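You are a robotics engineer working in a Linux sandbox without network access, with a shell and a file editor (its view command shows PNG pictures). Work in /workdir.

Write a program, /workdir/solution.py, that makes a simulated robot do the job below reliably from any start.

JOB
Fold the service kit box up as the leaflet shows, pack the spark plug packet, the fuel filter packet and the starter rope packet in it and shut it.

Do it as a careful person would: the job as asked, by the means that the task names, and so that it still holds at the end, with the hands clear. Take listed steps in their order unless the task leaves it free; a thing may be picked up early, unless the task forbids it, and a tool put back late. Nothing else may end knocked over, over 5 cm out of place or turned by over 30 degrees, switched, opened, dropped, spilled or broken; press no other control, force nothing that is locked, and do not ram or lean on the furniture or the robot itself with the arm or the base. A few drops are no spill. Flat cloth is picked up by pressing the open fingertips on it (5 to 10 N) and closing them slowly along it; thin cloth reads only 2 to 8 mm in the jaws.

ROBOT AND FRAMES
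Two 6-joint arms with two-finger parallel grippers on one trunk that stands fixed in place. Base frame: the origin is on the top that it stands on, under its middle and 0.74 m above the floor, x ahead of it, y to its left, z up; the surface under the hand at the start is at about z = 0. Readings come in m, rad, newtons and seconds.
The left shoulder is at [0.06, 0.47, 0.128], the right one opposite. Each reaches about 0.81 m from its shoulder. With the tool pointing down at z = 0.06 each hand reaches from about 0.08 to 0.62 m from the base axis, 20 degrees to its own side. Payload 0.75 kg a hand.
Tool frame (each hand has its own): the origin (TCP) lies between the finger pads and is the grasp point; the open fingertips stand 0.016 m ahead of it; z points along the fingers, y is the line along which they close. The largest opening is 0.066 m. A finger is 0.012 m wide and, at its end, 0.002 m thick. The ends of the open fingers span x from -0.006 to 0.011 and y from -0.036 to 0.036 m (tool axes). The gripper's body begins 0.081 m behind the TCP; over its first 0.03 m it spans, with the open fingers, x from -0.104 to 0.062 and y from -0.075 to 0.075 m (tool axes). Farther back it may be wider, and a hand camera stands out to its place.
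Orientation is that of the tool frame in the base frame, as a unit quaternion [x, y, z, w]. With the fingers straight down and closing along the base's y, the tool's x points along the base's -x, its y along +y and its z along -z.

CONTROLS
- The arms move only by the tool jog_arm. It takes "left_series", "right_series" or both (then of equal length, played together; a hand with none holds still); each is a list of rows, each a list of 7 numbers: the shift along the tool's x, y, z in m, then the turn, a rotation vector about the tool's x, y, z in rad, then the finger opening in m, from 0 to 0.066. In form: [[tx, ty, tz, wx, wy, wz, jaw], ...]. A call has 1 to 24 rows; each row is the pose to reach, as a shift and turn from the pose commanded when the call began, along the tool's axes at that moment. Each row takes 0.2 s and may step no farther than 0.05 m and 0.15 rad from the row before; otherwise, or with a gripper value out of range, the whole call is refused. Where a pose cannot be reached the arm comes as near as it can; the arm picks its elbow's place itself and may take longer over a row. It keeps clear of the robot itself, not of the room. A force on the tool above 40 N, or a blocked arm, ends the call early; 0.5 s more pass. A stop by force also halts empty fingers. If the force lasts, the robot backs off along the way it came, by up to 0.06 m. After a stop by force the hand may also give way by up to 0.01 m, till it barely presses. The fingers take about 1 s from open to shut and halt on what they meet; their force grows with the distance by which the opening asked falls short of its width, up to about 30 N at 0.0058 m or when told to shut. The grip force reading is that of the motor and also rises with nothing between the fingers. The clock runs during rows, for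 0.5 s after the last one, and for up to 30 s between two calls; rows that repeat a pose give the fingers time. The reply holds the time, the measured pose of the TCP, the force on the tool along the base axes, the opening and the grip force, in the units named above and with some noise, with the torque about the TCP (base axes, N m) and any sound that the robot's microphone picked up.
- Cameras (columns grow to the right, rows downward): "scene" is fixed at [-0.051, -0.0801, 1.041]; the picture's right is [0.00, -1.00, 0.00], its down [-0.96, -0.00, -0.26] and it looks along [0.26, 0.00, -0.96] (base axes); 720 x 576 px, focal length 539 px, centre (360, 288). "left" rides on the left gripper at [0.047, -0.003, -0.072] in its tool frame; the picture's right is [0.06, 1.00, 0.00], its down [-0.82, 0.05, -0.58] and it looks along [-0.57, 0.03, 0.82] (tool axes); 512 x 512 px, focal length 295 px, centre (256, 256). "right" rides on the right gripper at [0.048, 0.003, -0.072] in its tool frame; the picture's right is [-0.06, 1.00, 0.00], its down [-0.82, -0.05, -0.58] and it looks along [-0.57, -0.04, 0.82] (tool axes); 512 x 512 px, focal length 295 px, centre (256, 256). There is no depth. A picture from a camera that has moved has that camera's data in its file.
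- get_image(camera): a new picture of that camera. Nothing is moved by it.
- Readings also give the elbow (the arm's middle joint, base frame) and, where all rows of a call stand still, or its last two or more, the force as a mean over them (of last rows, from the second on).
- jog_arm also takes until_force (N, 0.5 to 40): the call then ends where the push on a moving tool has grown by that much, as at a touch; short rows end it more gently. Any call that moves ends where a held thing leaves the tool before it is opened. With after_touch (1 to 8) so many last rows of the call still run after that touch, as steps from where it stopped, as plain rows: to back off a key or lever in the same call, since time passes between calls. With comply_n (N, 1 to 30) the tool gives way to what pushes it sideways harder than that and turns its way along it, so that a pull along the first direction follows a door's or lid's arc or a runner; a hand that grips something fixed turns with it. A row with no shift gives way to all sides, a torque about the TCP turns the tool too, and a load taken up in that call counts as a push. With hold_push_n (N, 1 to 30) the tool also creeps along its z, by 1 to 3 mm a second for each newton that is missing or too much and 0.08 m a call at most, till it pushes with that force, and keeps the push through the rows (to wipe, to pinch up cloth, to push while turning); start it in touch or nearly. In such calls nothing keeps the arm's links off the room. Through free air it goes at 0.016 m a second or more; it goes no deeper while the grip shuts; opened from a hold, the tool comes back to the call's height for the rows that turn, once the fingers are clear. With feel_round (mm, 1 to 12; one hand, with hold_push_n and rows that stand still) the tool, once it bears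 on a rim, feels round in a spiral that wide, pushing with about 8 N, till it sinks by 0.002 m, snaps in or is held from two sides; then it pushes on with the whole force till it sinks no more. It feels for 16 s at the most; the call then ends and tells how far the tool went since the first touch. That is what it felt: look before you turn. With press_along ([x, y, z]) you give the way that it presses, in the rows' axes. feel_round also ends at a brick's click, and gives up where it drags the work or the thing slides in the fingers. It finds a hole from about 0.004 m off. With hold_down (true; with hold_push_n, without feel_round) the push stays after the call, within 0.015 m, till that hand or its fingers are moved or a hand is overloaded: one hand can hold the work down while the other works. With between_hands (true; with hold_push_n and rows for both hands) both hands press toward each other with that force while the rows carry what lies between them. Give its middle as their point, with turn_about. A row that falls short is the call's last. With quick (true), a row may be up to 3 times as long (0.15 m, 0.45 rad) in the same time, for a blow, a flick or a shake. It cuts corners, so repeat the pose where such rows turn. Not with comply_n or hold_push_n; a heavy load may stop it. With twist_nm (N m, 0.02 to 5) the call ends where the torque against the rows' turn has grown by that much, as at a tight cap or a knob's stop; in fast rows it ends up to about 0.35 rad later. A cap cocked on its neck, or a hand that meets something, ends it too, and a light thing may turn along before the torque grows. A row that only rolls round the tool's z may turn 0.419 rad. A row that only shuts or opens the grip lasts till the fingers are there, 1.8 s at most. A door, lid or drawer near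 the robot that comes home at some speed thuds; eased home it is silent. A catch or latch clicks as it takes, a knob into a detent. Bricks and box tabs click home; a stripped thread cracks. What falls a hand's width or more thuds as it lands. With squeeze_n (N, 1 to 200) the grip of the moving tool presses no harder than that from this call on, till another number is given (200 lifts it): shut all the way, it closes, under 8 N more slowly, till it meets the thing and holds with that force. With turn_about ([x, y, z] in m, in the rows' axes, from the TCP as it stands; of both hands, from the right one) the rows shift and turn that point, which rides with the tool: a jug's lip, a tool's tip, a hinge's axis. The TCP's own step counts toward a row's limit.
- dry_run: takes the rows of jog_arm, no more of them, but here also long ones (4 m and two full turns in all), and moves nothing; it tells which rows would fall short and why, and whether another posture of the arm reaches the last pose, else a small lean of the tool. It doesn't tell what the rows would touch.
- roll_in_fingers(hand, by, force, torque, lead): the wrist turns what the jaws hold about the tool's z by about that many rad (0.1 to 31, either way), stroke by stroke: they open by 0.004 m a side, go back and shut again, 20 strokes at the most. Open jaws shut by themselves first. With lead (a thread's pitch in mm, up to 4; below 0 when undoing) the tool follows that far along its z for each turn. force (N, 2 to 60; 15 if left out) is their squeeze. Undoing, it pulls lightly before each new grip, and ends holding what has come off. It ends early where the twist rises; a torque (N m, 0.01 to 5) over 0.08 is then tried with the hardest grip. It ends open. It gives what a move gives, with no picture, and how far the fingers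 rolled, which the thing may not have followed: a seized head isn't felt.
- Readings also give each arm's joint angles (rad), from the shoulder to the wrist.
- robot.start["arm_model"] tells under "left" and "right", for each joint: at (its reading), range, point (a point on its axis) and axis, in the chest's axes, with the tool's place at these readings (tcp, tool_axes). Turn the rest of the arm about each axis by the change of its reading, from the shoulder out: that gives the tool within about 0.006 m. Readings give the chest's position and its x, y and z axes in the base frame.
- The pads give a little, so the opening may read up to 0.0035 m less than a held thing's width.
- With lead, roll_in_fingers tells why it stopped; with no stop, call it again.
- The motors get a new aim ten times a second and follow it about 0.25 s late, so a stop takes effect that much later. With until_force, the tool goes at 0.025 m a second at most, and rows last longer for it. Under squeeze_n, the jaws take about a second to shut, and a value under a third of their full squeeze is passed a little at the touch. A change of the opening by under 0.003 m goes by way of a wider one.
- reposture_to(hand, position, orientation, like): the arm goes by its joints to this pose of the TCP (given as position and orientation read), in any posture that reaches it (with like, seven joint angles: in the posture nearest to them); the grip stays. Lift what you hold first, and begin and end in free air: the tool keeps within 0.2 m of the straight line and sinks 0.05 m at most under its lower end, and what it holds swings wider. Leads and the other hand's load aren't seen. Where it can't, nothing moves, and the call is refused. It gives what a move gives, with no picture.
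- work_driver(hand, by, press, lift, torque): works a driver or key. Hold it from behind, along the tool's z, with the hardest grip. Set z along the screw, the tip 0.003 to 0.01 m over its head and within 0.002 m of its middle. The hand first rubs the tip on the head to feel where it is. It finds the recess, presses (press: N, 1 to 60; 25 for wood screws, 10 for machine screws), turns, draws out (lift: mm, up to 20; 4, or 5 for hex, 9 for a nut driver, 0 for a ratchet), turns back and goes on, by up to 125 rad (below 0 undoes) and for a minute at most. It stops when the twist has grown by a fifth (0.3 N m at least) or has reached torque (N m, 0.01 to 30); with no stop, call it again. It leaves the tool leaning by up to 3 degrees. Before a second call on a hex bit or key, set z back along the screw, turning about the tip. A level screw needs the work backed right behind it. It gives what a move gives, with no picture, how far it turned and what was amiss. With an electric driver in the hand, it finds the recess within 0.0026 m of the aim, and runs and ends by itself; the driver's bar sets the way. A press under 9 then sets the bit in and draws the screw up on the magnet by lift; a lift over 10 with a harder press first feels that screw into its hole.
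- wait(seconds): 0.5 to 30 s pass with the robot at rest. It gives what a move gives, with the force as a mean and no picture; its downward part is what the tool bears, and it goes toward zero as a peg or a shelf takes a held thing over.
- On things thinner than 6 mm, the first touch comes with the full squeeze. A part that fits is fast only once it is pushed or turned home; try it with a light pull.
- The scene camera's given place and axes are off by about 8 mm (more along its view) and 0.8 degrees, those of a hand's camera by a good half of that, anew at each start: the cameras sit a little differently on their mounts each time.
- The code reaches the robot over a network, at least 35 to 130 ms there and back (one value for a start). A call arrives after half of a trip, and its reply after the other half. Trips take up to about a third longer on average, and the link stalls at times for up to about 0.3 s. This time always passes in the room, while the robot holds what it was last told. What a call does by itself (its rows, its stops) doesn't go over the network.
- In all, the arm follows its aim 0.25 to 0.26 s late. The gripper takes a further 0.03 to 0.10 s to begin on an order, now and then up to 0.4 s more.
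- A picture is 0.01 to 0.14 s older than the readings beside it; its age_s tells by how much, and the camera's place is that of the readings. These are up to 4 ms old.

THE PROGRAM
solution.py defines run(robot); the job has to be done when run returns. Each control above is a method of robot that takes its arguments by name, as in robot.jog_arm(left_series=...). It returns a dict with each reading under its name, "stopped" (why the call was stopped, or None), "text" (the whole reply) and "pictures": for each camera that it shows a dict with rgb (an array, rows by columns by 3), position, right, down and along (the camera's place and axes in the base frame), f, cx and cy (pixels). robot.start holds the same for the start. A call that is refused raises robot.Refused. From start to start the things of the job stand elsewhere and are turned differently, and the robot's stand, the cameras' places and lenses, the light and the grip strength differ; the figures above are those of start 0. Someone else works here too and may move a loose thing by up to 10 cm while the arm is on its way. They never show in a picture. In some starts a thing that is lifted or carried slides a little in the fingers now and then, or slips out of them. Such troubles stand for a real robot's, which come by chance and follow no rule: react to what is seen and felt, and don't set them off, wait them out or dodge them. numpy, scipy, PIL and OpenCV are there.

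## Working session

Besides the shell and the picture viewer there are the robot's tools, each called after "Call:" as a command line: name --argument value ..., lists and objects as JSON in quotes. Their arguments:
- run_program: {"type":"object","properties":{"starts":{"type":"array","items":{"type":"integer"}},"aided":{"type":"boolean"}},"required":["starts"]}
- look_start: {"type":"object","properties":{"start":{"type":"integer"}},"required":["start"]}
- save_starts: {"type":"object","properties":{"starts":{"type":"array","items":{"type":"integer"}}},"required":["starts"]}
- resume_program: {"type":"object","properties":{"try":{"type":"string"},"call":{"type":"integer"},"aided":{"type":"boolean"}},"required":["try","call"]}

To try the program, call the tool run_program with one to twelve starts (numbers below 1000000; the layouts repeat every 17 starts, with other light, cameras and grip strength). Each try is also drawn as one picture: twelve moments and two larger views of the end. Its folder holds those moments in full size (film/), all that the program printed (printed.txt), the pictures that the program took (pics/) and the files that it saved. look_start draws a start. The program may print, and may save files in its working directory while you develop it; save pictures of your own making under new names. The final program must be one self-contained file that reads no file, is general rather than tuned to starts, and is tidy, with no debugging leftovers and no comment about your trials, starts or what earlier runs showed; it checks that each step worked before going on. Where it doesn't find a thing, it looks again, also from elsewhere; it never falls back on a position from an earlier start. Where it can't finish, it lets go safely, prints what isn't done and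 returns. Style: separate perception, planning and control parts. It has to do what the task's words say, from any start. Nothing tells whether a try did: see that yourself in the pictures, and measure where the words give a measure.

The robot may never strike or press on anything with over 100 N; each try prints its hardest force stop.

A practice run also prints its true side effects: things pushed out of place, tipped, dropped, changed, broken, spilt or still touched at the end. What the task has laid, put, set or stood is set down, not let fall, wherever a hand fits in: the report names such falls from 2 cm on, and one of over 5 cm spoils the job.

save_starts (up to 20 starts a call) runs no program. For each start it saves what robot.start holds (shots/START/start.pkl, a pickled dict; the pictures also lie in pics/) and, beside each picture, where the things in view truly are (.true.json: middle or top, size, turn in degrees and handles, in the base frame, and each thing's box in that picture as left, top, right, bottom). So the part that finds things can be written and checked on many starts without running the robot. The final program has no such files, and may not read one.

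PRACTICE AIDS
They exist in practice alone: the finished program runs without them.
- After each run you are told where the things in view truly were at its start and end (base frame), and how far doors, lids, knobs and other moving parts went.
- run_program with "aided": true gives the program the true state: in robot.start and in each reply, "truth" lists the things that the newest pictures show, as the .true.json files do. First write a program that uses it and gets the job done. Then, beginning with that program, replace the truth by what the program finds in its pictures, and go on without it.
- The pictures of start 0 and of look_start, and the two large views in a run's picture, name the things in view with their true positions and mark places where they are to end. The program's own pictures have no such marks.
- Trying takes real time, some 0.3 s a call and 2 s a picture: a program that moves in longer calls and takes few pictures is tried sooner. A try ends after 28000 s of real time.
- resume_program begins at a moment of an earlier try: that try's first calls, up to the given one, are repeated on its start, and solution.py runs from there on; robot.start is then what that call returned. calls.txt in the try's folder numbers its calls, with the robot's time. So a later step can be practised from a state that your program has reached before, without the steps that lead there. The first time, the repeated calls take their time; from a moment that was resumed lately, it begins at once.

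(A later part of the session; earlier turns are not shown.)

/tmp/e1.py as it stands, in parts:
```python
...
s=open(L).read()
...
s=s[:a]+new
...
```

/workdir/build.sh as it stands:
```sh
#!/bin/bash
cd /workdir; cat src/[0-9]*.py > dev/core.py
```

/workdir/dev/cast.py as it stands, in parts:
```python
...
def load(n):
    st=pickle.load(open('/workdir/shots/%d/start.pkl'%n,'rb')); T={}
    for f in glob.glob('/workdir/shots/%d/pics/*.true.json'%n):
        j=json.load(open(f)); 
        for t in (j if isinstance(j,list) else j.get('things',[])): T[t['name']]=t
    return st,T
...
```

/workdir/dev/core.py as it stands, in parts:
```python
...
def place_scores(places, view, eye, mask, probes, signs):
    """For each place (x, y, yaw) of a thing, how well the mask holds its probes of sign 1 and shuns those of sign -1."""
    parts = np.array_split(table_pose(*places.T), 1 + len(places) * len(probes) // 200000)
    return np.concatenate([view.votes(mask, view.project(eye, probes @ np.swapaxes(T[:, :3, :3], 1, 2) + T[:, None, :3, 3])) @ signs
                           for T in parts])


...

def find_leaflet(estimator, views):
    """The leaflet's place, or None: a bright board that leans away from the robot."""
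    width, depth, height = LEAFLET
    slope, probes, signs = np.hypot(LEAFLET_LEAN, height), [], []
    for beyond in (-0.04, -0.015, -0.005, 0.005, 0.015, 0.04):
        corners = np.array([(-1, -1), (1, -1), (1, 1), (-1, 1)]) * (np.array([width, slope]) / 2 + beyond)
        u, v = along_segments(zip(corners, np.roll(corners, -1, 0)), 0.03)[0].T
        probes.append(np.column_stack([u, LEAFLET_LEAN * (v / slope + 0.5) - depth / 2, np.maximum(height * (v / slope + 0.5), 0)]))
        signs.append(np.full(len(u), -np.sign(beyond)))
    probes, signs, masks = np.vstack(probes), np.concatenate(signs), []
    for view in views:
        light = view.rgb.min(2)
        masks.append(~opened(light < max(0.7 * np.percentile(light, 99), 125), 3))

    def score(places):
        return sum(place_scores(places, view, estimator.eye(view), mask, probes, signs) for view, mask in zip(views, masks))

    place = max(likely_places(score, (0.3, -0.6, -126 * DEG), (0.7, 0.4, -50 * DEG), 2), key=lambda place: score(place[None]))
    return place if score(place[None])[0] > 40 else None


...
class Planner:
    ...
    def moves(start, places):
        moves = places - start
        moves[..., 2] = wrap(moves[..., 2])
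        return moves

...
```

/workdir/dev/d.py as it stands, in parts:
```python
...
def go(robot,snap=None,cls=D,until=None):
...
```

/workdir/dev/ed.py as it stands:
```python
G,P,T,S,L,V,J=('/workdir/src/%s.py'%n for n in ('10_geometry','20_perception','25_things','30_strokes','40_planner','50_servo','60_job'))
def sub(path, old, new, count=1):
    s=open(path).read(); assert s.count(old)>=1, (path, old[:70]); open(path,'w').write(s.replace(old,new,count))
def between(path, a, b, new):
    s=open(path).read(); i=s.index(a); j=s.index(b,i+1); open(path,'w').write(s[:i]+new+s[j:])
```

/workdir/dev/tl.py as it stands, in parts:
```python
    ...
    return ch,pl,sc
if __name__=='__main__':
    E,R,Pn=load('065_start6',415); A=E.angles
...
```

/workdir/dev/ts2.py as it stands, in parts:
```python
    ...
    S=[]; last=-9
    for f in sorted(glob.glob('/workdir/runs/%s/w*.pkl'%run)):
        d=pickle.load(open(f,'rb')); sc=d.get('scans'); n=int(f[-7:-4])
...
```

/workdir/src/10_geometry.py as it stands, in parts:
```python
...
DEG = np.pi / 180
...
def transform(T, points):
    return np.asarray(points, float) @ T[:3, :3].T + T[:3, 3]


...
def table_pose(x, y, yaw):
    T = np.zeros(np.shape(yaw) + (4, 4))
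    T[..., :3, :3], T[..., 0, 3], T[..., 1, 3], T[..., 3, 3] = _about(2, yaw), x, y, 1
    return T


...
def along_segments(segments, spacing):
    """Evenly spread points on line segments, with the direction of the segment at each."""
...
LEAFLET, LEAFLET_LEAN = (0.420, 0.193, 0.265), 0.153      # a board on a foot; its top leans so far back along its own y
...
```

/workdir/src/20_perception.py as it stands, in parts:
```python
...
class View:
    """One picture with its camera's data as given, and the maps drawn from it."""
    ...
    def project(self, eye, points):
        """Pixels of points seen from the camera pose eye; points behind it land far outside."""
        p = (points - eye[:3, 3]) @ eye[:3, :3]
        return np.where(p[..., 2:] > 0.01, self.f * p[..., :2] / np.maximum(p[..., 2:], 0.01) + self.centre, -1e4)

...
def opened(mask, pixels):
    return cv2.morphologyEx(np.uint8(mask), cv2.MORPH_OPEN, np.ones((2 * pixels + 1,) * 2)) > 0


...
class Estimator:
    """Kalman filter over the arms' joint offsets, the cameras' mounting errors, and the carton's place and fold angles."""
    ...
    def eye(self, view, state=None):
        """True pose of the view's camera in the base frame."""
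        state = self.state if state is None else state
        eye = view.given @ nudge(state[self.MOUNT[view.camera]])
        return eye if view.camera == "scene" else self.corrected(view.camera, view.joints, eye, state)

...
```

View /workdir/runs/095_start210/film.png

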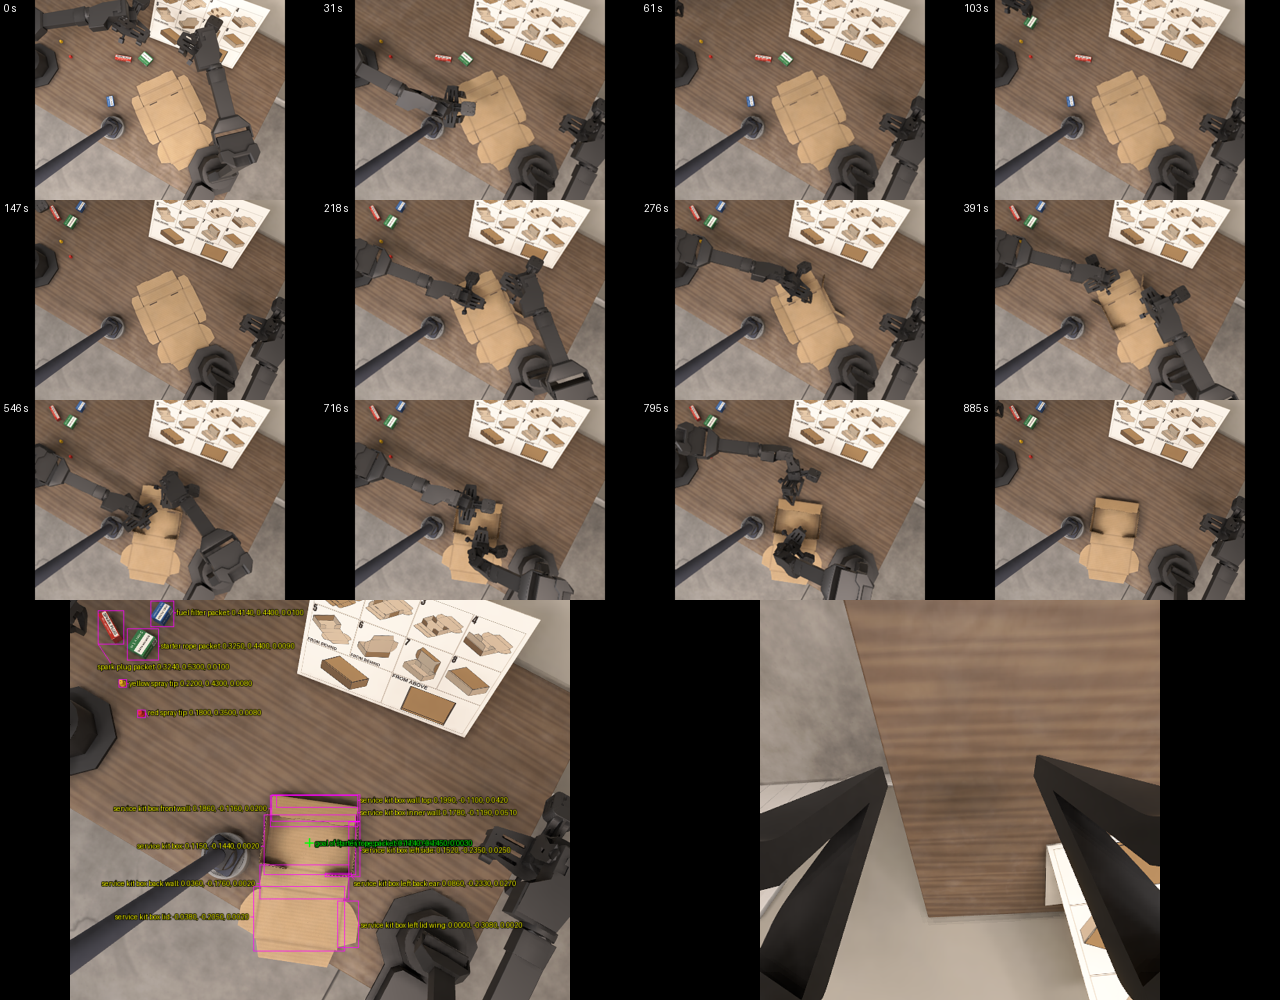

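View /workdir/runs/095_start205/film.png

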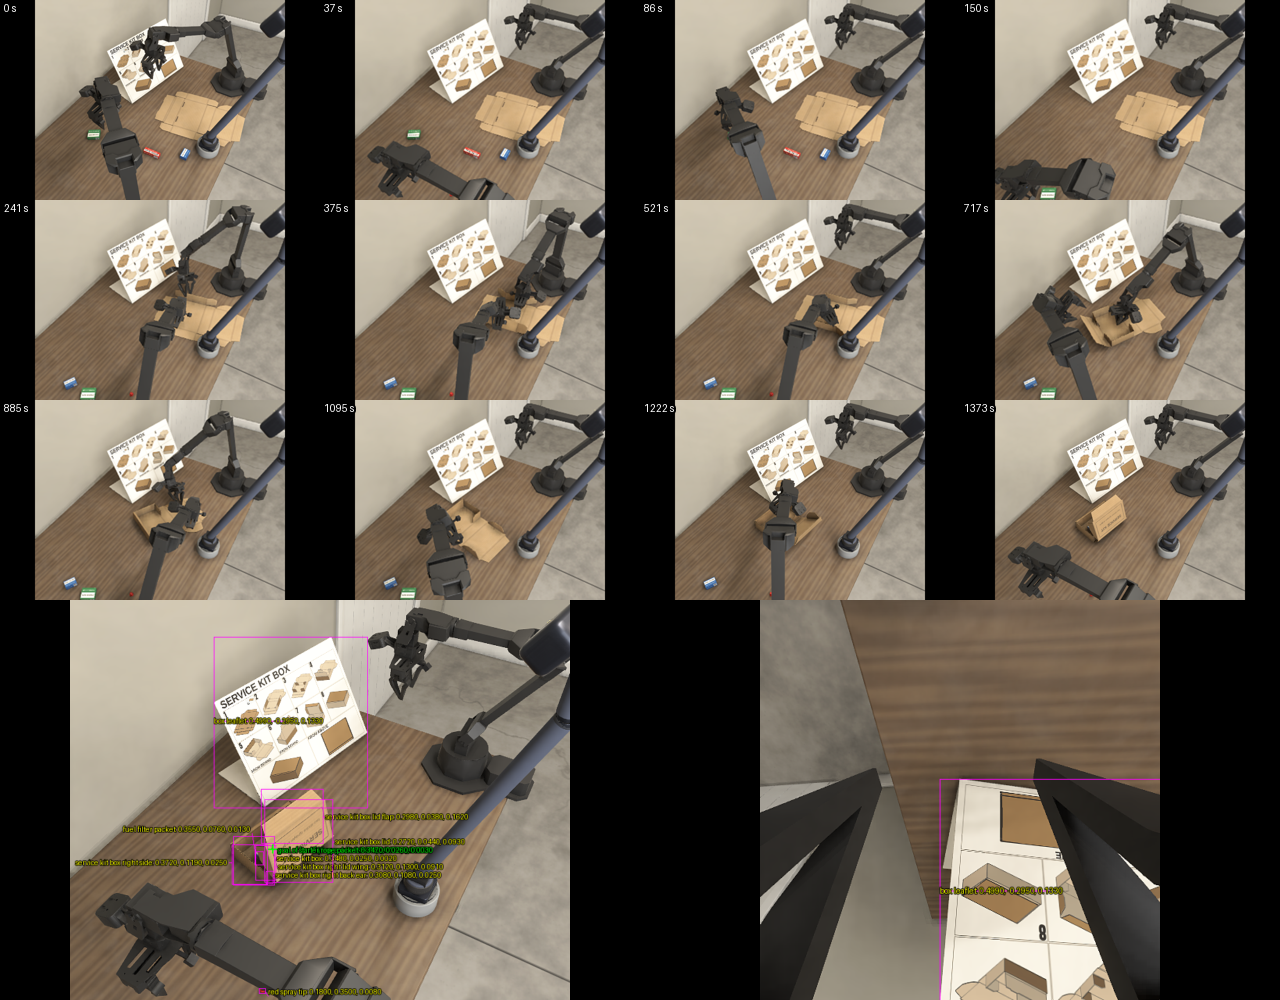

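View /workdir/runs/095_start203/film.png

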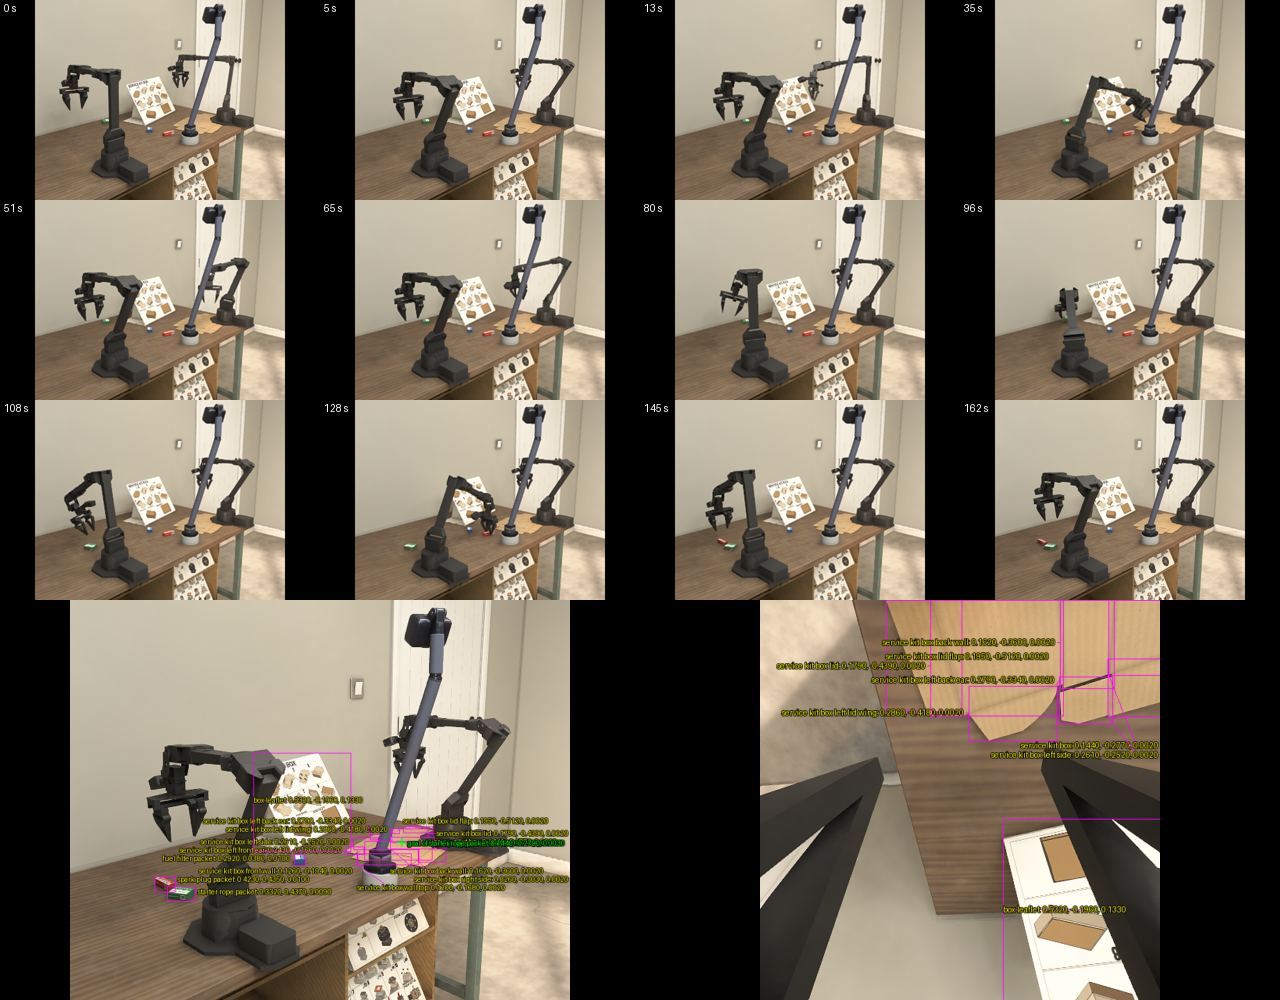

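```bash
cd /workdir && cat dev/d.py; cat dev/mont.py; tail -25 runs/095_start205/calls.txt | tr '\n' ';'; ls runs/095_start205/pics | grep png | tail -40 | tr '\n' ' '; cat runs/095_start205/pics/$(ls runs/095_start205/pics | grep json | tail -1)
```

```text
# dev wrapper round Job: logs against the truth, saves views and snapshots
import sys,pickle,os,time,glob,traceback
import core
from core import *
core.flap_step=core.bend_step
np.set_printoptions(precision=0,suppress=True,linewidth=250)
SHORT=lambda k:''.join(w[0] for w in k.split()).upper() if ' ' in k else k
class Proxy:
    def __init__(s,r,n=0):
        s._r=r; s.start=r.start; s.Refused=r.Refused; s.n=n; s.t=0; s.truth={}; s.log=open('log.pkl','ab'); s.take(r.start)
    def take(s,r):
        s.t=r.get('t',s.t)
        for t in r.get('truth') or []: s.truth[t['name'].replace('service kit box ','').replace('lid wing','wing').replace('lid flap','flap')]=dict(t,n=s.n)
    def __getattr__(s,name):
        def f(**k):
            s.n+=1
            try: r=getattr(s._r,name)(**k)
            except s.Refused as e: print('   [%d] REFUSED'%s.n,name,str(e)[:150]); raise
            s.take(r)
            for key in r:
                if not key.startswith(('left_','right_','chest','stopped')) and 'joints allow' not in key and 'stops so far' not in key and key not in('text','t','truth','pictures','taken'): print('   [%d]'%s.n,key[:150],str(r[key])[:100])
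            if r['stopped'] and 'force' not in r['stopped']: print('   [%d] STOP'%s.n,r['stopped'][8:60])
            pickle.dump((s.n,name,k,{a:b for a,b in r.items() if a not in('pictures','text')}),s.log); s.log.flush()
            return r
        return f
class D(Job):
    def __init__(s,robot,snap=None):
        st=pickle.load(open('/workdir/runs/%s/snap%d.pkl'%snap,'rb')) if snap else None
        s.r=Proxy(robot,st['n'] if st else 0)
        if st: s.r.start=dict(s.r.start,pictures={})
        Job.__init__(s,s.r); s.resumed=bool(st); s.seen={}; s.shown=[]
        if st:
            s.estimator.__dict__.update(st['E']); s.room.__dict__.update(st['room']); s.r.truth=st['truth']; s.servo.clicks=st['clicks']
            for h in HANDS: s.servo.arms[h].__dict__.update(st['arms'][h])
            s.__dict__.update(st['job']); s.views={c:View(c,*a) for c,a in st['views'].items()}
    def packv(s,v):
        g=v.given; return dict(rgb=v.rgb,position=g[:3,3],right=g[:3,0],down=g[:3,1],along=g[:3,2],f=v.f,cx=v.centre[0]+.5,cy=v.centre[1]+.5),v.joints,v.tool
    def snap(s):
        pickle.dump(dict(n=s.r.n,E=s.estimator.__dict__,room=s.room.__dict__,truth=s.r.truth,clicks=s.servo.clicks,arms={h:s.servo.arms[h].__dict__ for h in HANDS},
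            job={k:v for k,v in s.__dict__.items() if k not in('r','estimator','room','servo','planner','views','resumed')},views={c:s.packv(s.views[c]) for c in HANDS}),open('snap%d.pkl'%s.r.n,'wb'))
    def say(s,*a): print('%d t%d c%d'%(s.r.n,s.r.t,time.process_time()),*a,flush=True)
    def get_bearings(s):
        if s.resumed: return
        Job.get_bearings(s); T=s.r.truth; e=lambda p,k:(np.array(p[:2])-T[k]['centre'][:2])*1e3 if k in T and p is not None else None
        s.say('BEARINGS box',s.place*[1e3,1e3,1/DEG],s.err(),'leaf',e(s.room.leaflet,'box leaflet'),*[(k[:4],(p.place[:2]*1e3).round().tolist(),str(e(p.place,k+' packet'))) for k,p in s.room.packets.items()],'tips',*[p*1e3 for p in s.room.trinkets])
    def err(s):
        b=s.r.truth.get('service kit box'); return b and 'e%s'%(Planner.moves(np.array([*b['centre'][:2],b['yaw']*DEG]),s.place)*[1e3,1e3,1/DEG])+(' tilt%d'%b['tilt'] if b['tilt']>2 else '')
    def folds(s):
        T=s.r.truth; out=[]
        for k,a in s.angles.items():
            t=T.get(k,{}).get('now'); a=a/DEG
            if (abs(a)>2.5 or abs(t or 0)>2.5) and (k in s.shown or abs(a-s.seen.get(k,0))>3.5 or t is not None and abs(t-a)>6 and T[k]['n']==s.r.n): s.seen[k]=a; out.append('%s%.0f'%(SHORT(k),a)+('' if t is None or abs(t-a)<2.5 else '(%s%.0f)'%('' if T[k]['n']==s.r.n else '~',t)))
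        return ' '.join(out)
    def see(s,cam):
        v=Job.see(s,cam); cv2.imwrite('c%03d_%s.jpg'%(s.r.n,cam),v.rgb[:,:,::-1],[1,95]); p=s.packv(v); p[0].pop('rgb')
        pickle.dump(dict(p=p,cam=cam,E=s.estimator.__dict__,truth=s.r.truth,scans=s.unknown),open('w%03d.pkl'%s.r.n,'wb')); return v
    def look(s,cam):
        f=Job.look(s,cam)
        if not f: s.say('   look failed',cam)
        return f
    def measure(s):
        n=s.r.n; s.shown=list(s.unknown)
        try: Job.measure(s)
        finally: s.say(getattr(s,'last',''),'(%d)'%((s.r.n-n)//2),'->',s.folds(),s.err())
    def next_step(s):
        if not s.unknown:
            s.snap()
            if s.until and s.until(s): raise SystemExit
        Job.next_step(s)
    def perform(s,step,st):
        s.last='%s %s @%d %s %.2f/%.2f'%(step.kind.upper(),SHORT(step.panel),s.r.n,st.hand[0],st.score,st.stroke.cost); Job.perform(s,step,st)
    until=None
    def slide(s,goal):
        s.say('SLIDE',s.place*[1e3,1e3,1/DEG],'->',s.planner.places[goal]*[1e3,1e3,1/DEG]); Job.slide(s,goal)
    def _drag(s,hand,handle,route):
        Job._drag(s,hand,handle,route); s.say('   drag',hand[0],'pinch'*handle.pinch,s.place*[1e3,1e3,1/DEG])
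    def _transfer(s,name,hand,start,goal,width,arrived):
        n=s.r.n; Job._transfer(s,name,hand,start,goal,width,arrived); p=s.packed.get(name) or s.room.packets.get(name); t=s.r.truth.get(name+' packet')
        s.say('CARRY',name,'@%d'%n,hand[0],'lean%.0f'%(np.arccos(-start[2,2])/DEG),start[:2,3]*1e3,'->','in'*(name in s.packed),p.place*[1e3,1e3,1/DEG],t and (s.packet(name).place[:2]-t['centre'][:2])*1e3)
    def sight_packet(s,name):
        s.say('   sight',name); Job.sight_packet(s,name)
    def find_carton(s,*a):
        n=s.r.n; Job.find_carton(s,*a)
        if s.r.n>n+1: s.say('   found carton',s.err())
def which(robot,snaps):
    for run,n in snaps:
        st=pickle.load(open('/workdir/runs/%s/snap%d.pkl'%(run,n),'rb'))
        if all(np.abs(st['arms'][h]['read_pose'][:3,3]-robot.start[h+'_position']).max()<.002 for h in HANDS): return run,n
    raise ValueError('no such snapshot')
def go(robot,snap=None,cls=D,until=None):
    if isinstance(snap,list): snap=which(robot,snap)
    cls.until=staticmethod(until) if until else None
    core.Job=lambda r:cls(r,snap)
    with open('say.txt','w',buffering=1) as f, contextlib.redirect_stdout(f):
        try: core.run(robot)
        except SystemExit: pass
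        except Exception: print(traceback.format_exc()[-1500:])
    print(open('say.txt').read().splitlines()[-1][:100])
import sys,cv2,numpy as np,glob,os
# usage: mont.py out cols scale files...
out,cols,sc=sys.argv[1],int(sys.argv[2]),float(sys.argv[3]); ims=[]
for f in sys.argv[4:]:
    im=cv2.imread(f); im=cv2.resize(im,None,fx=sc*512/im.shape[0],fy=sc*512/im.shape[0],interpolation=cv2.INTER_AREA)
    cv2.putText(im,os.path.basename(f)[:-4],(4,16),0,.5,(0,255,255),1); ims.append(im)
rows=[np.hstack(ims[i:i+cols]) for i in range(0,len(ims),cols)]
w=max(r.shape[1] for r in rows)
cv2.imwrite(out,np.vstack([np.pad(r,((0,0),(0,w-r.shape[1]),(0,0))) for r in rows]))
562 1305.5 s jog_arm;563 1305.5 s get_image;564 1308.3 s jog_arm;565 1313.7 s jog_arm;566 1315.9 s jog_arm;567 1318.1 s jog_arm;568 1321.3 s jog_arm;569 1323.1 s jog_arm;570 1325.6 s jog_arm;571 1326.5 s jog_arm;572 1327.5 s jog_arm;573 1328.5 s jog_arm;574 1329.4 s jog_arm;575 1330.4 s jog_arm;576 1333.6 s jog_arm;577 1333.6 s get_image;578 1333.7 s get_image;579 1333.8 s get_image;580 1337.0 s jog_arm;581 1337.0 s get_image;582 1343.4 s jog_arm;583 1343.4 s get_image;584 1368.3 s jog_arm;585 1369.3 s jog_arm;586 1372.6 s jog_arm;467_left.png 472_left.png 478_right.png 486_right.png 489_right.png 493_left.png 498_left.png 500_left.png 505_left.png 510_right.png 515_left.png 521_left.png 523_left.png 525_left.png 530_left.png 532_left.png 537_left.png 542_right.png 550_right.png 553_right.png 557_left.png 565_left.png 568_right.png 571_left.png 572_scene.png 576_left.png 585_left.png 586_scene.png 588_left.png 596_left.png 597_scene.png 600_left.png 611_left.png 614_left.png 620_right.png 635_scene.png 636_left.png 637_right.png 639_right.png 641_left.png {"position": [0.342, 0.1355, 0.2756], "right": [0.9128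, -0.4067, -0.0357], "down": [-0.1899, -0.5002, 0.8449], "along": [-0.3615, -0.7644, -0.5338], "f": 295.1, "cx": 256.0, "cy": 256.0, "age_s": 0.042}
```

```bash
cd /workdir/runs/095_start205/pics && python /workdir/dev/mont.py /workdir/v/m.png 4 0.62 565_left.png 571_left.png 611_left.png 614_left.png 620_right.png 636_left.png 639_right.png 641_left.png; cd /workdir; sed -n 545,562p runs/095_start205/calls.txt | tr '\n' ';'; cat > solution.py <<'EOF'
import sys; sys.path.insert(0,'/workdir/dev')
from d import *
def run(robot): go(robot,until=lambda s: sum(s.tries.values())>3)
EOF
```

```text
545 1258.4 s jog_arm;546 1259.6 s jog_arm;547 1265.2 s jog_arm;548 1270.5 s jog_arm;549 1275.9 s jog_arm;550 1278.2 s jog_arm;551 1280.0 s jog_arm;552 1281.8 s jog_arm;553 1285.4 s jog_arm;554 1285.4 s get_image;555 1291.5 s jog_arm;556 1294.5 s jog_arm;557 1294.5 s get_image;558 1296.2 s jog_arm;559 1297.8 s jog_arm;560 1299.0 s jog_arm;561 1304.5 s jog_arm;562 1305.5 s jog_arm;
```

View /workdir/v/m.png

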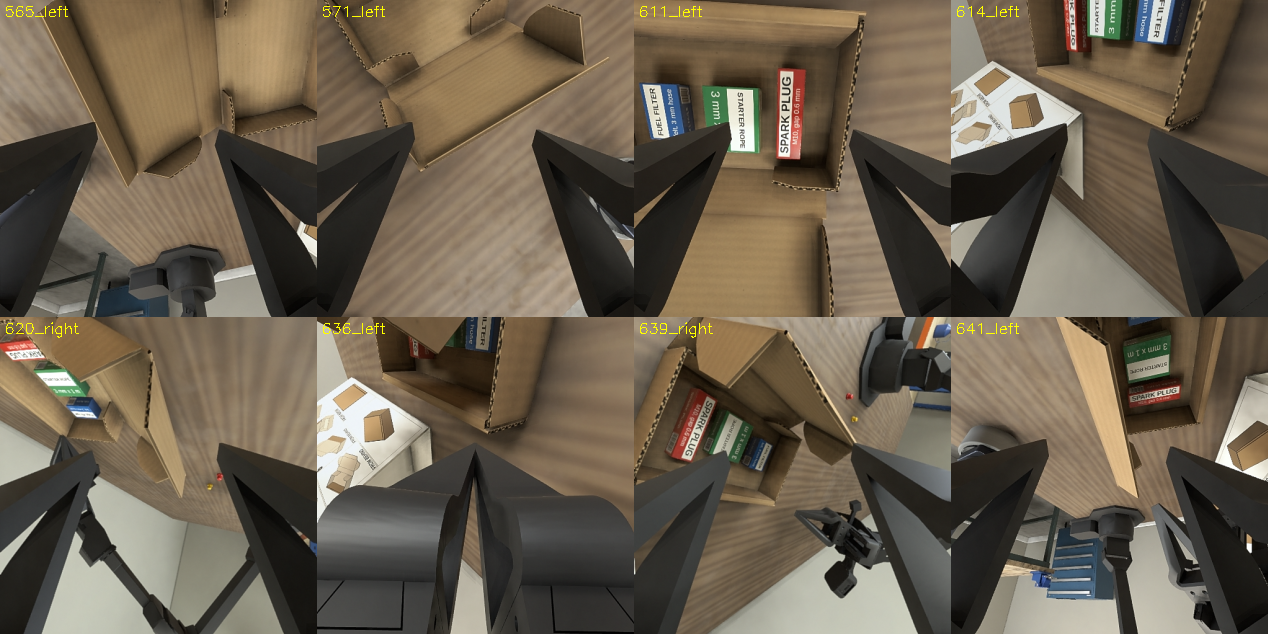

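Call:
run_program --starts '[203]' --aided true

```text
start 203: the program ran to its end; ended at 143 s after 65 calls; force stops 0; side effects: none; picture: runs/096_start203/film.png
truly, at the start (base frame, m): service kit box middle [0.144, -0.277, 0.002], turned -168.0 degrees; spark plug packet middle [0.164, 0.001, 0.01], turned 78.0 degrees; service kit box inside top [0.144, -0.279, 0.003], turned -168.0 degrees; fuel filter packet middle [0.292, 0.038, 0.01], turned -39.0 degrees; starter rope packet middle [0.642, 0.127, 0.009], turned 154.0 degrees; service kit box left back ear middle [0.279, -0.334, 0.002], turned to 0.0 degrees (shut 90.0, open 0.0); service kit box left lid wing middle [0.286, -0.418, 0.002], turned to 0.0 degrees (shut 90.0, open 0.0); box leaflet middle [0.532, -0.196, 0.133], turned -77.0 degrees; service kit box left side middle [0.261, -0.252, 0.002], turned to 0.0 degrees (shut 90.0, open 0.0); service kit box back wall middle [0.162, -0.36, 0.002], turned to -0.0 degrees (shut 90.0, open 0.0); service kit box lid middle [0.179, -0.439, 0.002], turned to -0.0 degrees (shut 90.0, open 0.0); service kit box left front ear middle [0.243, -0.166, 0.002], turned to -0.0 degrees (shut 90.0, open 0.0); service kit box lid flap middle [0.195, -0.512, 0.002], turned to 0.0 degrees (shut 90.0, open 0.0); service kit box front wall middle [0.126, -0.194, 0.002], turned to -0.0 degrees (shut 90.0, open 0.0); service kit box wall top middle [0.12, -0.168, 0.002], turned to -0.0 degrees (shut 90.0, open 0.0); service kit box inner wall middle [0.114, -0.142, 0.002], turned to -0.0 degrees (shut 90.0, open 0.0)
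truly, at the end (base frame, m): service kit box middle [0.144, -0.277, 0.002], turned -168.0 degrees; spark plug packet middle [0.42, 0.435, 0.01], turned 0.0 degrees; service kit box inside top [0.144, -0.279, 0.003], turned -168.0 degrees; fuel filter packet middle [0.292, 0.038, 0.01], turned -39.0 degrees; starter rope packet middle [0.332, 0.437, 0.009], turned 28.0 degrees; service kit box lid flap middle [0.195, -0.512, 0.002], turned to 0.0 degrees (shut 90.0, open 0.0); service kit box left lid wing middle [0.286, -0.418, 0.002], turned to 0.0 degrees (shut 90.0, open 0.0); service kit box lid middle [0.179, -0.439, 0.002], turned to -0.0 degrees (shut 90.0, open 0.0); service kit box left back ear middle [0.279, -0.334, 0.002], turned to 0.0 degrees (shut 90.0, open 0.0); service kit box back wall middle [0.162, -0.36, 0.002], turned to -0.0 degrees (shut 90.0, open 0.0); service kit box left side middle [0.261, -0.252, 0.002], turned to 0.0 degrees (shut 90.0, open 0.0); spray bar board middle [0.282, 0.333, -0.197], turned -90.0 degrees; service kit box right side middle [0.026, -0.303, 0.002], turned to 0.0 degrees (shut 90.0, open 0.0); service kit box front wall middle [0.126, -0.194, 0.002], turned to -0.0 degrees (shut 90.0, open 0.0); service kit box left front ear middle [0.243, -0.166, 0.002], turned to -0.0 degrees (shut 90.0, open 0.0); service kit box wall top middle [0.12, -0.168, 0.002], turned to -0.0 degrees (shut 90.0, open 0.0)
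truly, parts that move: service kit box left back ear turns from 90 (shut) to 0 (open) degrees: 0 at the start, 0 to 0 on the way, 0 at the end; service kit box left lid wing turns from 90 (shut) to 0 (open) degrees: 0 at the start, 0 to 0 on the way, 0 at the end; service kit box left side turns from 90 (shut) to 0 (open) degrees: 0 at the start, 0 to 0 on the way, 0 at the end; service kit box back wall turns from 90 (shut) to 0 (open) degrees: -0 at the start, -0 to -0 on the way, -0 at the end; service kit box lid turns from 90 (shut) to 0 (open) degrees: -0 at the start, -0 to -0 on the way, -0 at the end; service kit box left front ear turns from 90 (shut) to 0 (open) degrees: -0 at the start, -0 to -0 on the way, -0 at the end; service kit box lid flap turns from 90 (shut) to 0 (open) degrees: 0 at the start, 0 to 0 on the way, 0 at the end; service kit box front wall turns from 90 (shut) to 0 (open) degrees: -0 at the start, -0 to -0 on the way, -0 at the end
Trying again, as no hand can carry the fuel filter packet.
```

```bash
cd /workdir && cat runs/096_start203/say.txt | cut -c1-300; ls runs/096_start203/*.jpg | tr '\n' ' ' | sed 's/runs.096_start203.//g'; cat > /tmp/t5.py <<'EOF'
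import sys,time; sys.path.insert(0,'/workdir/dev')
from d import *
f=sorted(glob.glob('/workdir/runs/096_start203/snap*.pkl'),key=lambda p:int(re.findall(r'\d+',p)[-1]))[-1]
st=pickle.load(open(f,'rb')); print(f)
print(st['room'], st['job']['packed'])
EOF
python /tmp/t5.py
```

```text
10 t18 c8    found carton e[ 1. -1.  1.]
39 t80 c14 BEARINGS box [ 146. -275. -167.] e[2. 2. 1.] leaf [-118.  121.] ('fuel', [293.0, 38.0], '[ 1. -0.]') ('spar', [164.0, -0.0], '[-0. -1.]') ('star', [648.0, 126.0], '[ 6. -1.]') tips [217. 431.] [177. 350.]
50 t106 c15    sight starter rope
53 t108 c16 CARRY starter rope @41 l lean32 [641. 132.] ->  [329. 439.  29.] [-3.  2.]
Trying again, as no hand can carry the fuel filter packet.
65 t142 c18 CARRY spark plug @56 l lean0 [165.   6.] ->  [419. 437. 180.] [-1.  2.]
Trying again, as no hand can carry the fuel filter packet.
c005_scene.jpg c006_scene.jpg c008_right.jpg c010_left.jpg c012_left.jpg c015_left.jpg c017_left.jpg c019_left.jpg c023_right.jpg c025_right.jpg c027_right.jpg c029_right.jpg c033_left.jpg c035_left.jpg c037_left.jpg c039_left.jpg c041_left.jpg c050_left.jpg c051_scene.jpg c053_left.jpg c056_left.jpg c065_left.jpg /workdir/runs/096_start203/snap65.pkl
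{'leaflet': array([ 0., -0., -1.]), 'trinkets': [array([0., 0.]), array([0., 0.])], 'packets': {'starter rope': Packet(place=array([0., 0., 1.]), size=(0.056, 0.046, 0.018), doubt=np.float64(0.001865982735491638)), 'spark plug': Packet(place=array([0., 0., 3.]), size=(0.075, 0.022, 0.02), doubt=np.float64(0.0015278670641656789)), 'fuel filter': Packet(place=array([0., 0., 2.]), size=(0.046, 0.03, 0.02), doubt=np.float64(0.003795360668199961))}} {}
```

```bash
cd /workdir && cat > /tmp/t6.py <<'EOF'
import sys,time; sys.path.insert(0,'/workdir/dev')
from d import *
run=sys.argv[1]
f=sorted(glob.glob('/workdir/runs/%s/snap*.pkl'%run),key=lambda p:int(re.findall(r'\d+',p)[-1]))[0]
st=pickle.load(open(f,'rb')); E=Estimator(); E.__dict__.update(st['E'])
t=st['truth']['box leaflet']; true=np.r_[t['centre'][:2],t['yaw']*DEG]
def outline(place):
    w,d,h=LEAFLET
    return transform(table_pose(*place),[(-w/2,-d/2,0),(w/2,-d/2,0),(w/2,LEAFLET_LEAN-d/2,h),(-w/2,LEAFLET_LEAN-d/2,h)])
ims=[]
for p in sorted(glob.glob('/workdir/runs/%s/w*.pkl'%run))[:16]:
    w=pickle.load(open(p,'rb')); n=p[-7:-4]
    rgb=cv2.imread(p.replace('w'+n+'.pkl','c%s_%s.jpg'%(n,w['cam'])))[:,:,::-1]
    v=View(w['cam'],dict(w['p'][0],rgb=rgb),*w['p'][1:])
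    im=rgb[:,:,::-1].copy(); light=v.rgb.min(2); m=~opened(light<max(.7*np.percentile(light,99),125),3)
    im[m]=im[m]*[1,.6,1]
    for pl,c in ((true,(0,255,0)),(st['room']['leaflet'],(0,0,255))):
        o=outline(pl)
        for q in v.project(E.eye(v),along_segments(zip(o,np.roll(o,-1,0)),.01)[0]): cv2.circle(im,tuple(np.int32(np.clip(q,-999,999)).tolist()),2,c,-1)
    cv2.imwrite('/tmp/l%s.png'%n,im); ims.append('/tmp/l%s.png'%n)
os.system('python /workdir/dev/mont.py /workdir/v/m.png 4 0.55 '+' '.join(ims[:1]+ims[2:13]))
EOF
python /tmp/t6.py 096_start203
```

```text
(no output)
```

View /workdir/v/m.png

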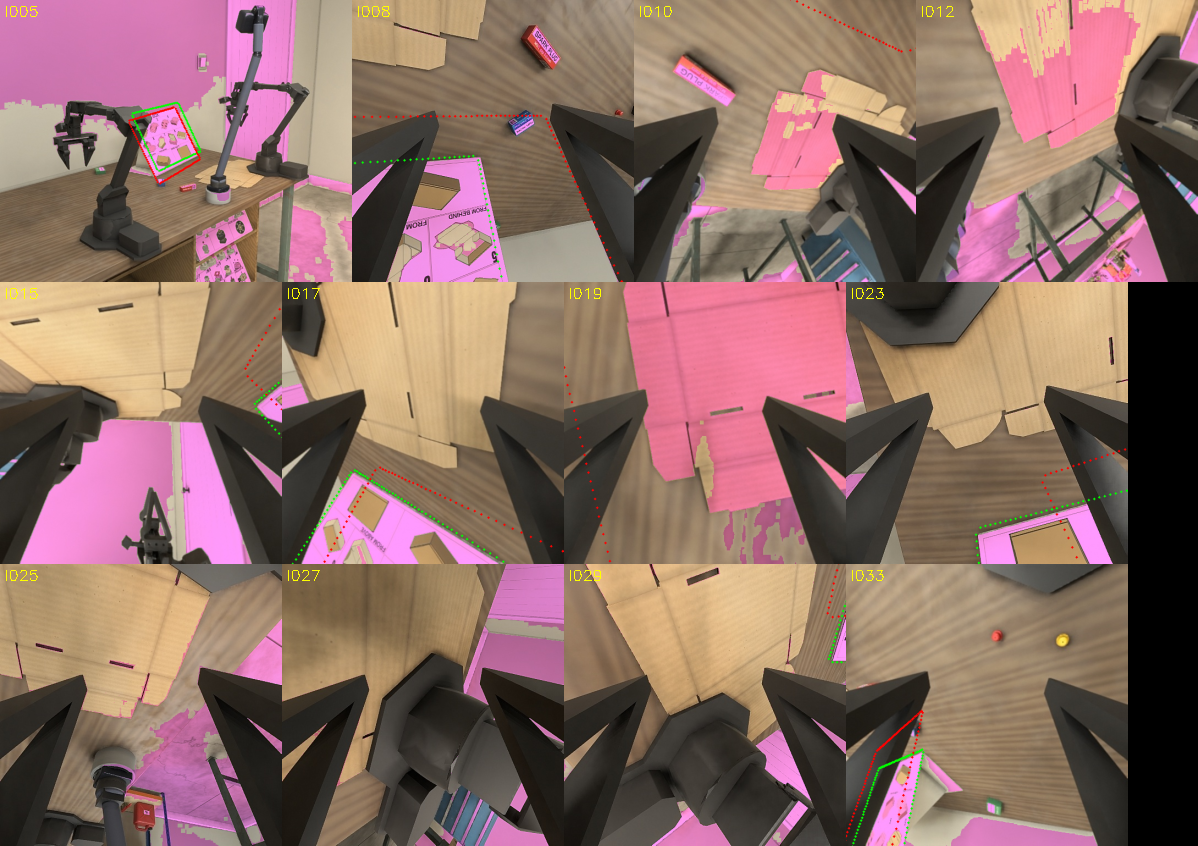

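```bash
cd /workdir && cat dev/tl.py | head -12; ls runs/096_start203/pics | head -8; cat > dev/tleaf.py <<'EOF'
import sys,time,json; sys.path.insert(0,'/workdir/dev')
from d import *
def load(run):
    f=sorted(glob.glob('/workdir/runs/%s/snap*.pkl'%run),key=lambda p:int(re.findall(r'\d+',p)[-1]))[0]
    st=pickle.load(open(f,'rb')); E=Estimator(); E.__dict__.update(st['E'])
    t=st['truth']['box leaflet']; true=np.r_[t['centre'][:2],t['yaw']*DEG]; views=[]
    for p in sorted(glob.glob('/workdir/runs/%s/w*.pkl'%run)):
        w=pickle.load(open(p,'rb')); n=p[-7:-4]
        if int(n)>st['n']: break
        rgb=cv2.imread(p.replace('w'+n+'.pkl','c%s_%s.jpg'%(n,w['cam'])))[:,:,::-1]
        v=View(w['cam'],dict(w['p'][0],rgb=rgb),*w['p'][1:]); v.n=int(n); views.append(v)
    return E,views,true,st['room']['leaflet']
if __name__=='__main__':
    for run in sys.argv[1:]:
        E,views,true,old=load(run); views=views[:1]+views[2:]
        t=time.time(); p=find_leaflet(E,views[:-4]); t=time.time()-t; p2=find_leaflet(E,views)
        f=lambda p:None if p is None else Planner.moves(true,p)*[1e3,1e3,1/DEG]
        print(run,len(views),'old',f(old),'new',f(p),f(p2),'%.1f'%t)
EOF
python dev/tleaf.py 096_start203; ls -d runs/094*; cat > /tmp/t7.py <<'EOF'
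import sys; sys.path.insert(0,'/workdir/dev')
from tleaf import *
E,views,true,old=load('096_start203')
width, depth, height = LEAFLET
slope, probes, signs = np.hypot(LEAFLET_LEAN, height), [], []
for beyond in (-0.04, -0.015, -0.005, 0.005, 0.015, 0.04):
    corners = np.array([(-1, -1), (1, -1), (1, 1), (-1, 1)]) * (np.array([width, slope]) / 2 + beyond)
    u, v = along_segments(zip(corners, np.roll(corners, -1, 0)), 0.03)[0].T
    probes.append(np.column_stack([u, LEAFLET_LEAN * (v / slope + 0.5) - depth / 2, np.maximum(height * (v / slope + 0.5), 0)]))
    signs.append(np.full(len(u), -np.sign(beyond)))
probes, signs = np.vstack(probes), np.concatenate(signs)
for v in views:
    light=v.rgb.min(2); m=~opened(light < max(0.7 * np.percentile(light, 99), 125), 3)
    print(v.n,v.camera,place_scores(np.array([true,old]),v,E.eye(v),m,probes,signs))
EOF
python /tmp/t7.py
```

```text
from d import *
import time
np.set_printoptions(precision=2)
def load(run,n):
    st=pickle.load(open('/workdir/runs/%s/snap%d.pkl'%(run,n),'rb'))
    E=Estimator(); E.__dict__.update(st['E']); R=Room(); R.__dict__.update(st['room']); return E,R,Planner(R,E)
def share(Pn,step,label=''):
    t=time.time(); ch=Choices(step); gaps=Pn.carton_clearance(step.shapes[0],Pn.places); pl=Pn.places[gaps>.008]; pl=pl[np.random.default_rng(0).permutation(len(pl))[:500]]
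    sc=Pn.survey(ch,pl); best=np.argsort(-sc)[:6]
    print(label,step.kind,step.panel,'share %.2f %.2f'%((sc>.4).mean(),(sc>.7).mean()),[round(float(Pn.stance(ch,table_pose(*pl[k])).score),2) for k in best],'%.0fs'%(time.time()-t),flush=True)
    return ch,pl,sc
if __name__=='__main__':
000_left.json
000_left.png
000_right.json
000_right.png
000_scene.json
000_scene.png
006_scene.json
006_scene.png
096_start203 15 old [-118.  121.    4.] new [-32. -18.  16.] [1. 6. 1.] 2.6
runs/094_start102
runs/094_start104
runs/094_start106
runs/094_start107
runs/094_start108
runs/094_start109
runs/094_start111
runs/094_start117
runs/094_start118
runs/094_start25
runs/094_start28
runs/094_start30
5 scene [-31. 103.]
6 scene [-23. 100.]
8 right [ 35. -11.]
10 left [ 1. 12.]
12 left [0. 0.]
15 left [13. 13.]
17 left [52.  6.]
19 left [ 0. 11.]
23 right [26. 17.]
25 right [0. 1.]
27 right [0. 0.]
29 right [19. 11.]
33 left [51.  1.]
35 left [97. 27.]
37 left [0. 0.]
39 left [88. 29.]
```

```bash
cd /workdir && cat > /tmp/e3.py <<'EOF'
import sys; sys.path.insert(0,'dev')
from ed import *
sub(T,'''def find_leaflet(estimator, views):
    """The leaflet's place, or None: a bright board that leans away from the robot."""''','''def find_leaflet(estimator, views, trust=1.0):
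    """The leaflet's place, or None: a bright board that leans away from the robot. trust weighs the scene camera against the others."""''')
sub(T,'''        return sum(place_scores(places, view, estimator.eye(view), mask, probes, signs) for view, mask in zip(views, masks))''',
'''        return sum(place_scores(places, view, estimator.eye(view), mask, probes, signs) * (trust if view.camera == "scene" else 1)
                   for view, mask in zip(views, masks))''')
sub(T,"(0.7, 0.4, -50 * DEG), 2)","(0.7, 0.4, -50 * DEG), 4)")
sub(T,"[0] > 40 else None","[0] > 40 * trust else None")
EOF
python /tmp/e3.py; ./build.sh; sed -i 's/p=find_leaflet(E,views\[:-4\])/p=find_leaflet(E,views[:1]+views[:-4],.25)/; s/p2=find_leaflet(E,views)/p2=find_leaflet(E,views[:1]+views,.25)/' dev/tleaf.py; python dev/tleaf.py 096_start203 $(cd runs; ls -d 094* 090*)
```

```text
096_start203 15 old [-118.  121.    4.] new [-30. -19.  16.] [1. 6. 1.] 5.1
090_start18 13 old [4. 8. 1.] new [3. 5. 0.] [2. 4. 1.] 2.5
090_start19 13 old [ 6. -2.  0.] new [ 7. -4. -1.] [ 2. -5.  1.] 2.5
090_start20 13 old [ 5. -4. -2.] new [ 3. -3. -2.] [ 3. -3. -2.] 2.6
090_start22 13 old [4. 2. 0.] new [ 4.  2. -0.] [21. 94.  1.] 3.0
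090_start24 13 old [ 1.  6. -1.] new [ 1.  6. -1.] [ 1.  6. -1.] 3.2
090_start25 13 old [ 4. -5. -1.] new [ 3. -6. -0.] [ 3. -7.  0.] 2.7
090_start27 13 old [ 5. -7. -2.] new [ 5. -6. -2.] [ 5. -7. -1.] 2.6
090_start28 17 old [ 2.  3. -0.] new [ 2.  1. -0.] [1. 1. 0.] 3.5
090_start29 13 old [6. 6. 1.] new [7. 8. 1.] [6. 6. 0.] 2.9Traceback (most recent call last):
  File "/workdir/dev/tleaf.py", line 15, in <module>
    E,views,true,old=load(run); views=views[:1]+views[2:]
                     ~~~~^^^^^
  File "/workdir/dev/tleaf.py", line 4, in load
    f=sorted(glob.glob('/workdir/runs/%s/snap*.pkl'%run),key=lambda p:int(re.findall(r'\d+',p)[-1]))[0]
      ~~~~~~~~~~~~~~~~~~~~~~~~~~~~~~~~~~~~~~~~~~~~~~~~~~~~~~~~~~~~~~~~~~~~~~~~~~~~~~~~~~~~~~~~~~~~~~^^^
IndexError: list index out of range
```

```bash
cd /workdir && cat > /tmp/t7.py <<'EOF'
import sys; sys.path.insert(0,'/workdir/dev')
from tleaf import *
width, depth, height = LEAFLET
slope, probes, signs = np.hypot(LEAFLET_LEAN, height), [], []
for beyond in (-0.04, -0.015, -0.005, 0.005, 0.015, 0.04):
    corners = np.array([(-1, -1), (1, -1), (1, 1), (-1, 1)]) * (np.array([width, slope]) / 2 + beyond)
    u, v = along_segments(zip(corners, np.roll(corners, -1, 0)), 0.03)[0].T
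    probes.append(np.column_stack([u, LEAFLET_LEAN * (v / slope + 0.5) - depth / 2, np.maximum(height * (v / slope + 0.5), 0)]))
    signs.append(np.full(len(u), -np.sign(beyond)))
probes, signs = np.vstack(probes), np.concatenate(signs)
for run,err in (('096_start203',(-30,-19,16)),('090_start22',(21,94,1))):
  E,views,true,old=load(run); old=true+np.array(err)*[1e-3,1e-3,DEG]; print(run,true*[1e3,1e3,1/DEG])
  for v in views:
    light=v.rgb.min(2); m=~opened(light < max(0.7 * np.percentile(light, 99), 125), 3)
    print(v.n,v.camera[0],place_scores(np.array([true,old]),v,E.eye(v),m,probes,signs),end='; ')
  print()
EOF
python /tmp/t7.py; python /tmp/t6.py 090_start22
```

```text
096_start203 [ 532. -196.  -77.]
5 s [-31.  49.]; 6 s [-23.  43.]; 8 r [35. 37.]; 10 l [ 1. 13.]; 12 l [0. 0.]; 15 l [13. 24.]; 17 l [52. 59.]; 19 l [0. 3.]; 23 r [26. 24.]; 25 r [0. 0.]; 27 r [0. 0.]; 29 r [19. 33.]; 33 l [51.  0.]; 35 l [97. 16.]; 37 l [0. 0.]; 39 l [88.  3.]; 
090_start22 [ 389. -295. -101.]
5 s [171. 136.]; 6 s [173. 138.]; 8 l [56. 59.]; 10 l [ 5. 10.]; 12 l [0. 0.]; 16 l [0. 0.]; 19 r [22. 28.]; 21 r [47. 35.]; 28 r [0. 0.]; 30 r [15. 16.]; 34 l [23. 14.]; 36 l [13. 18.]; 38 l [ 0. 10.]; 40 l [14. 16.]; 
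```

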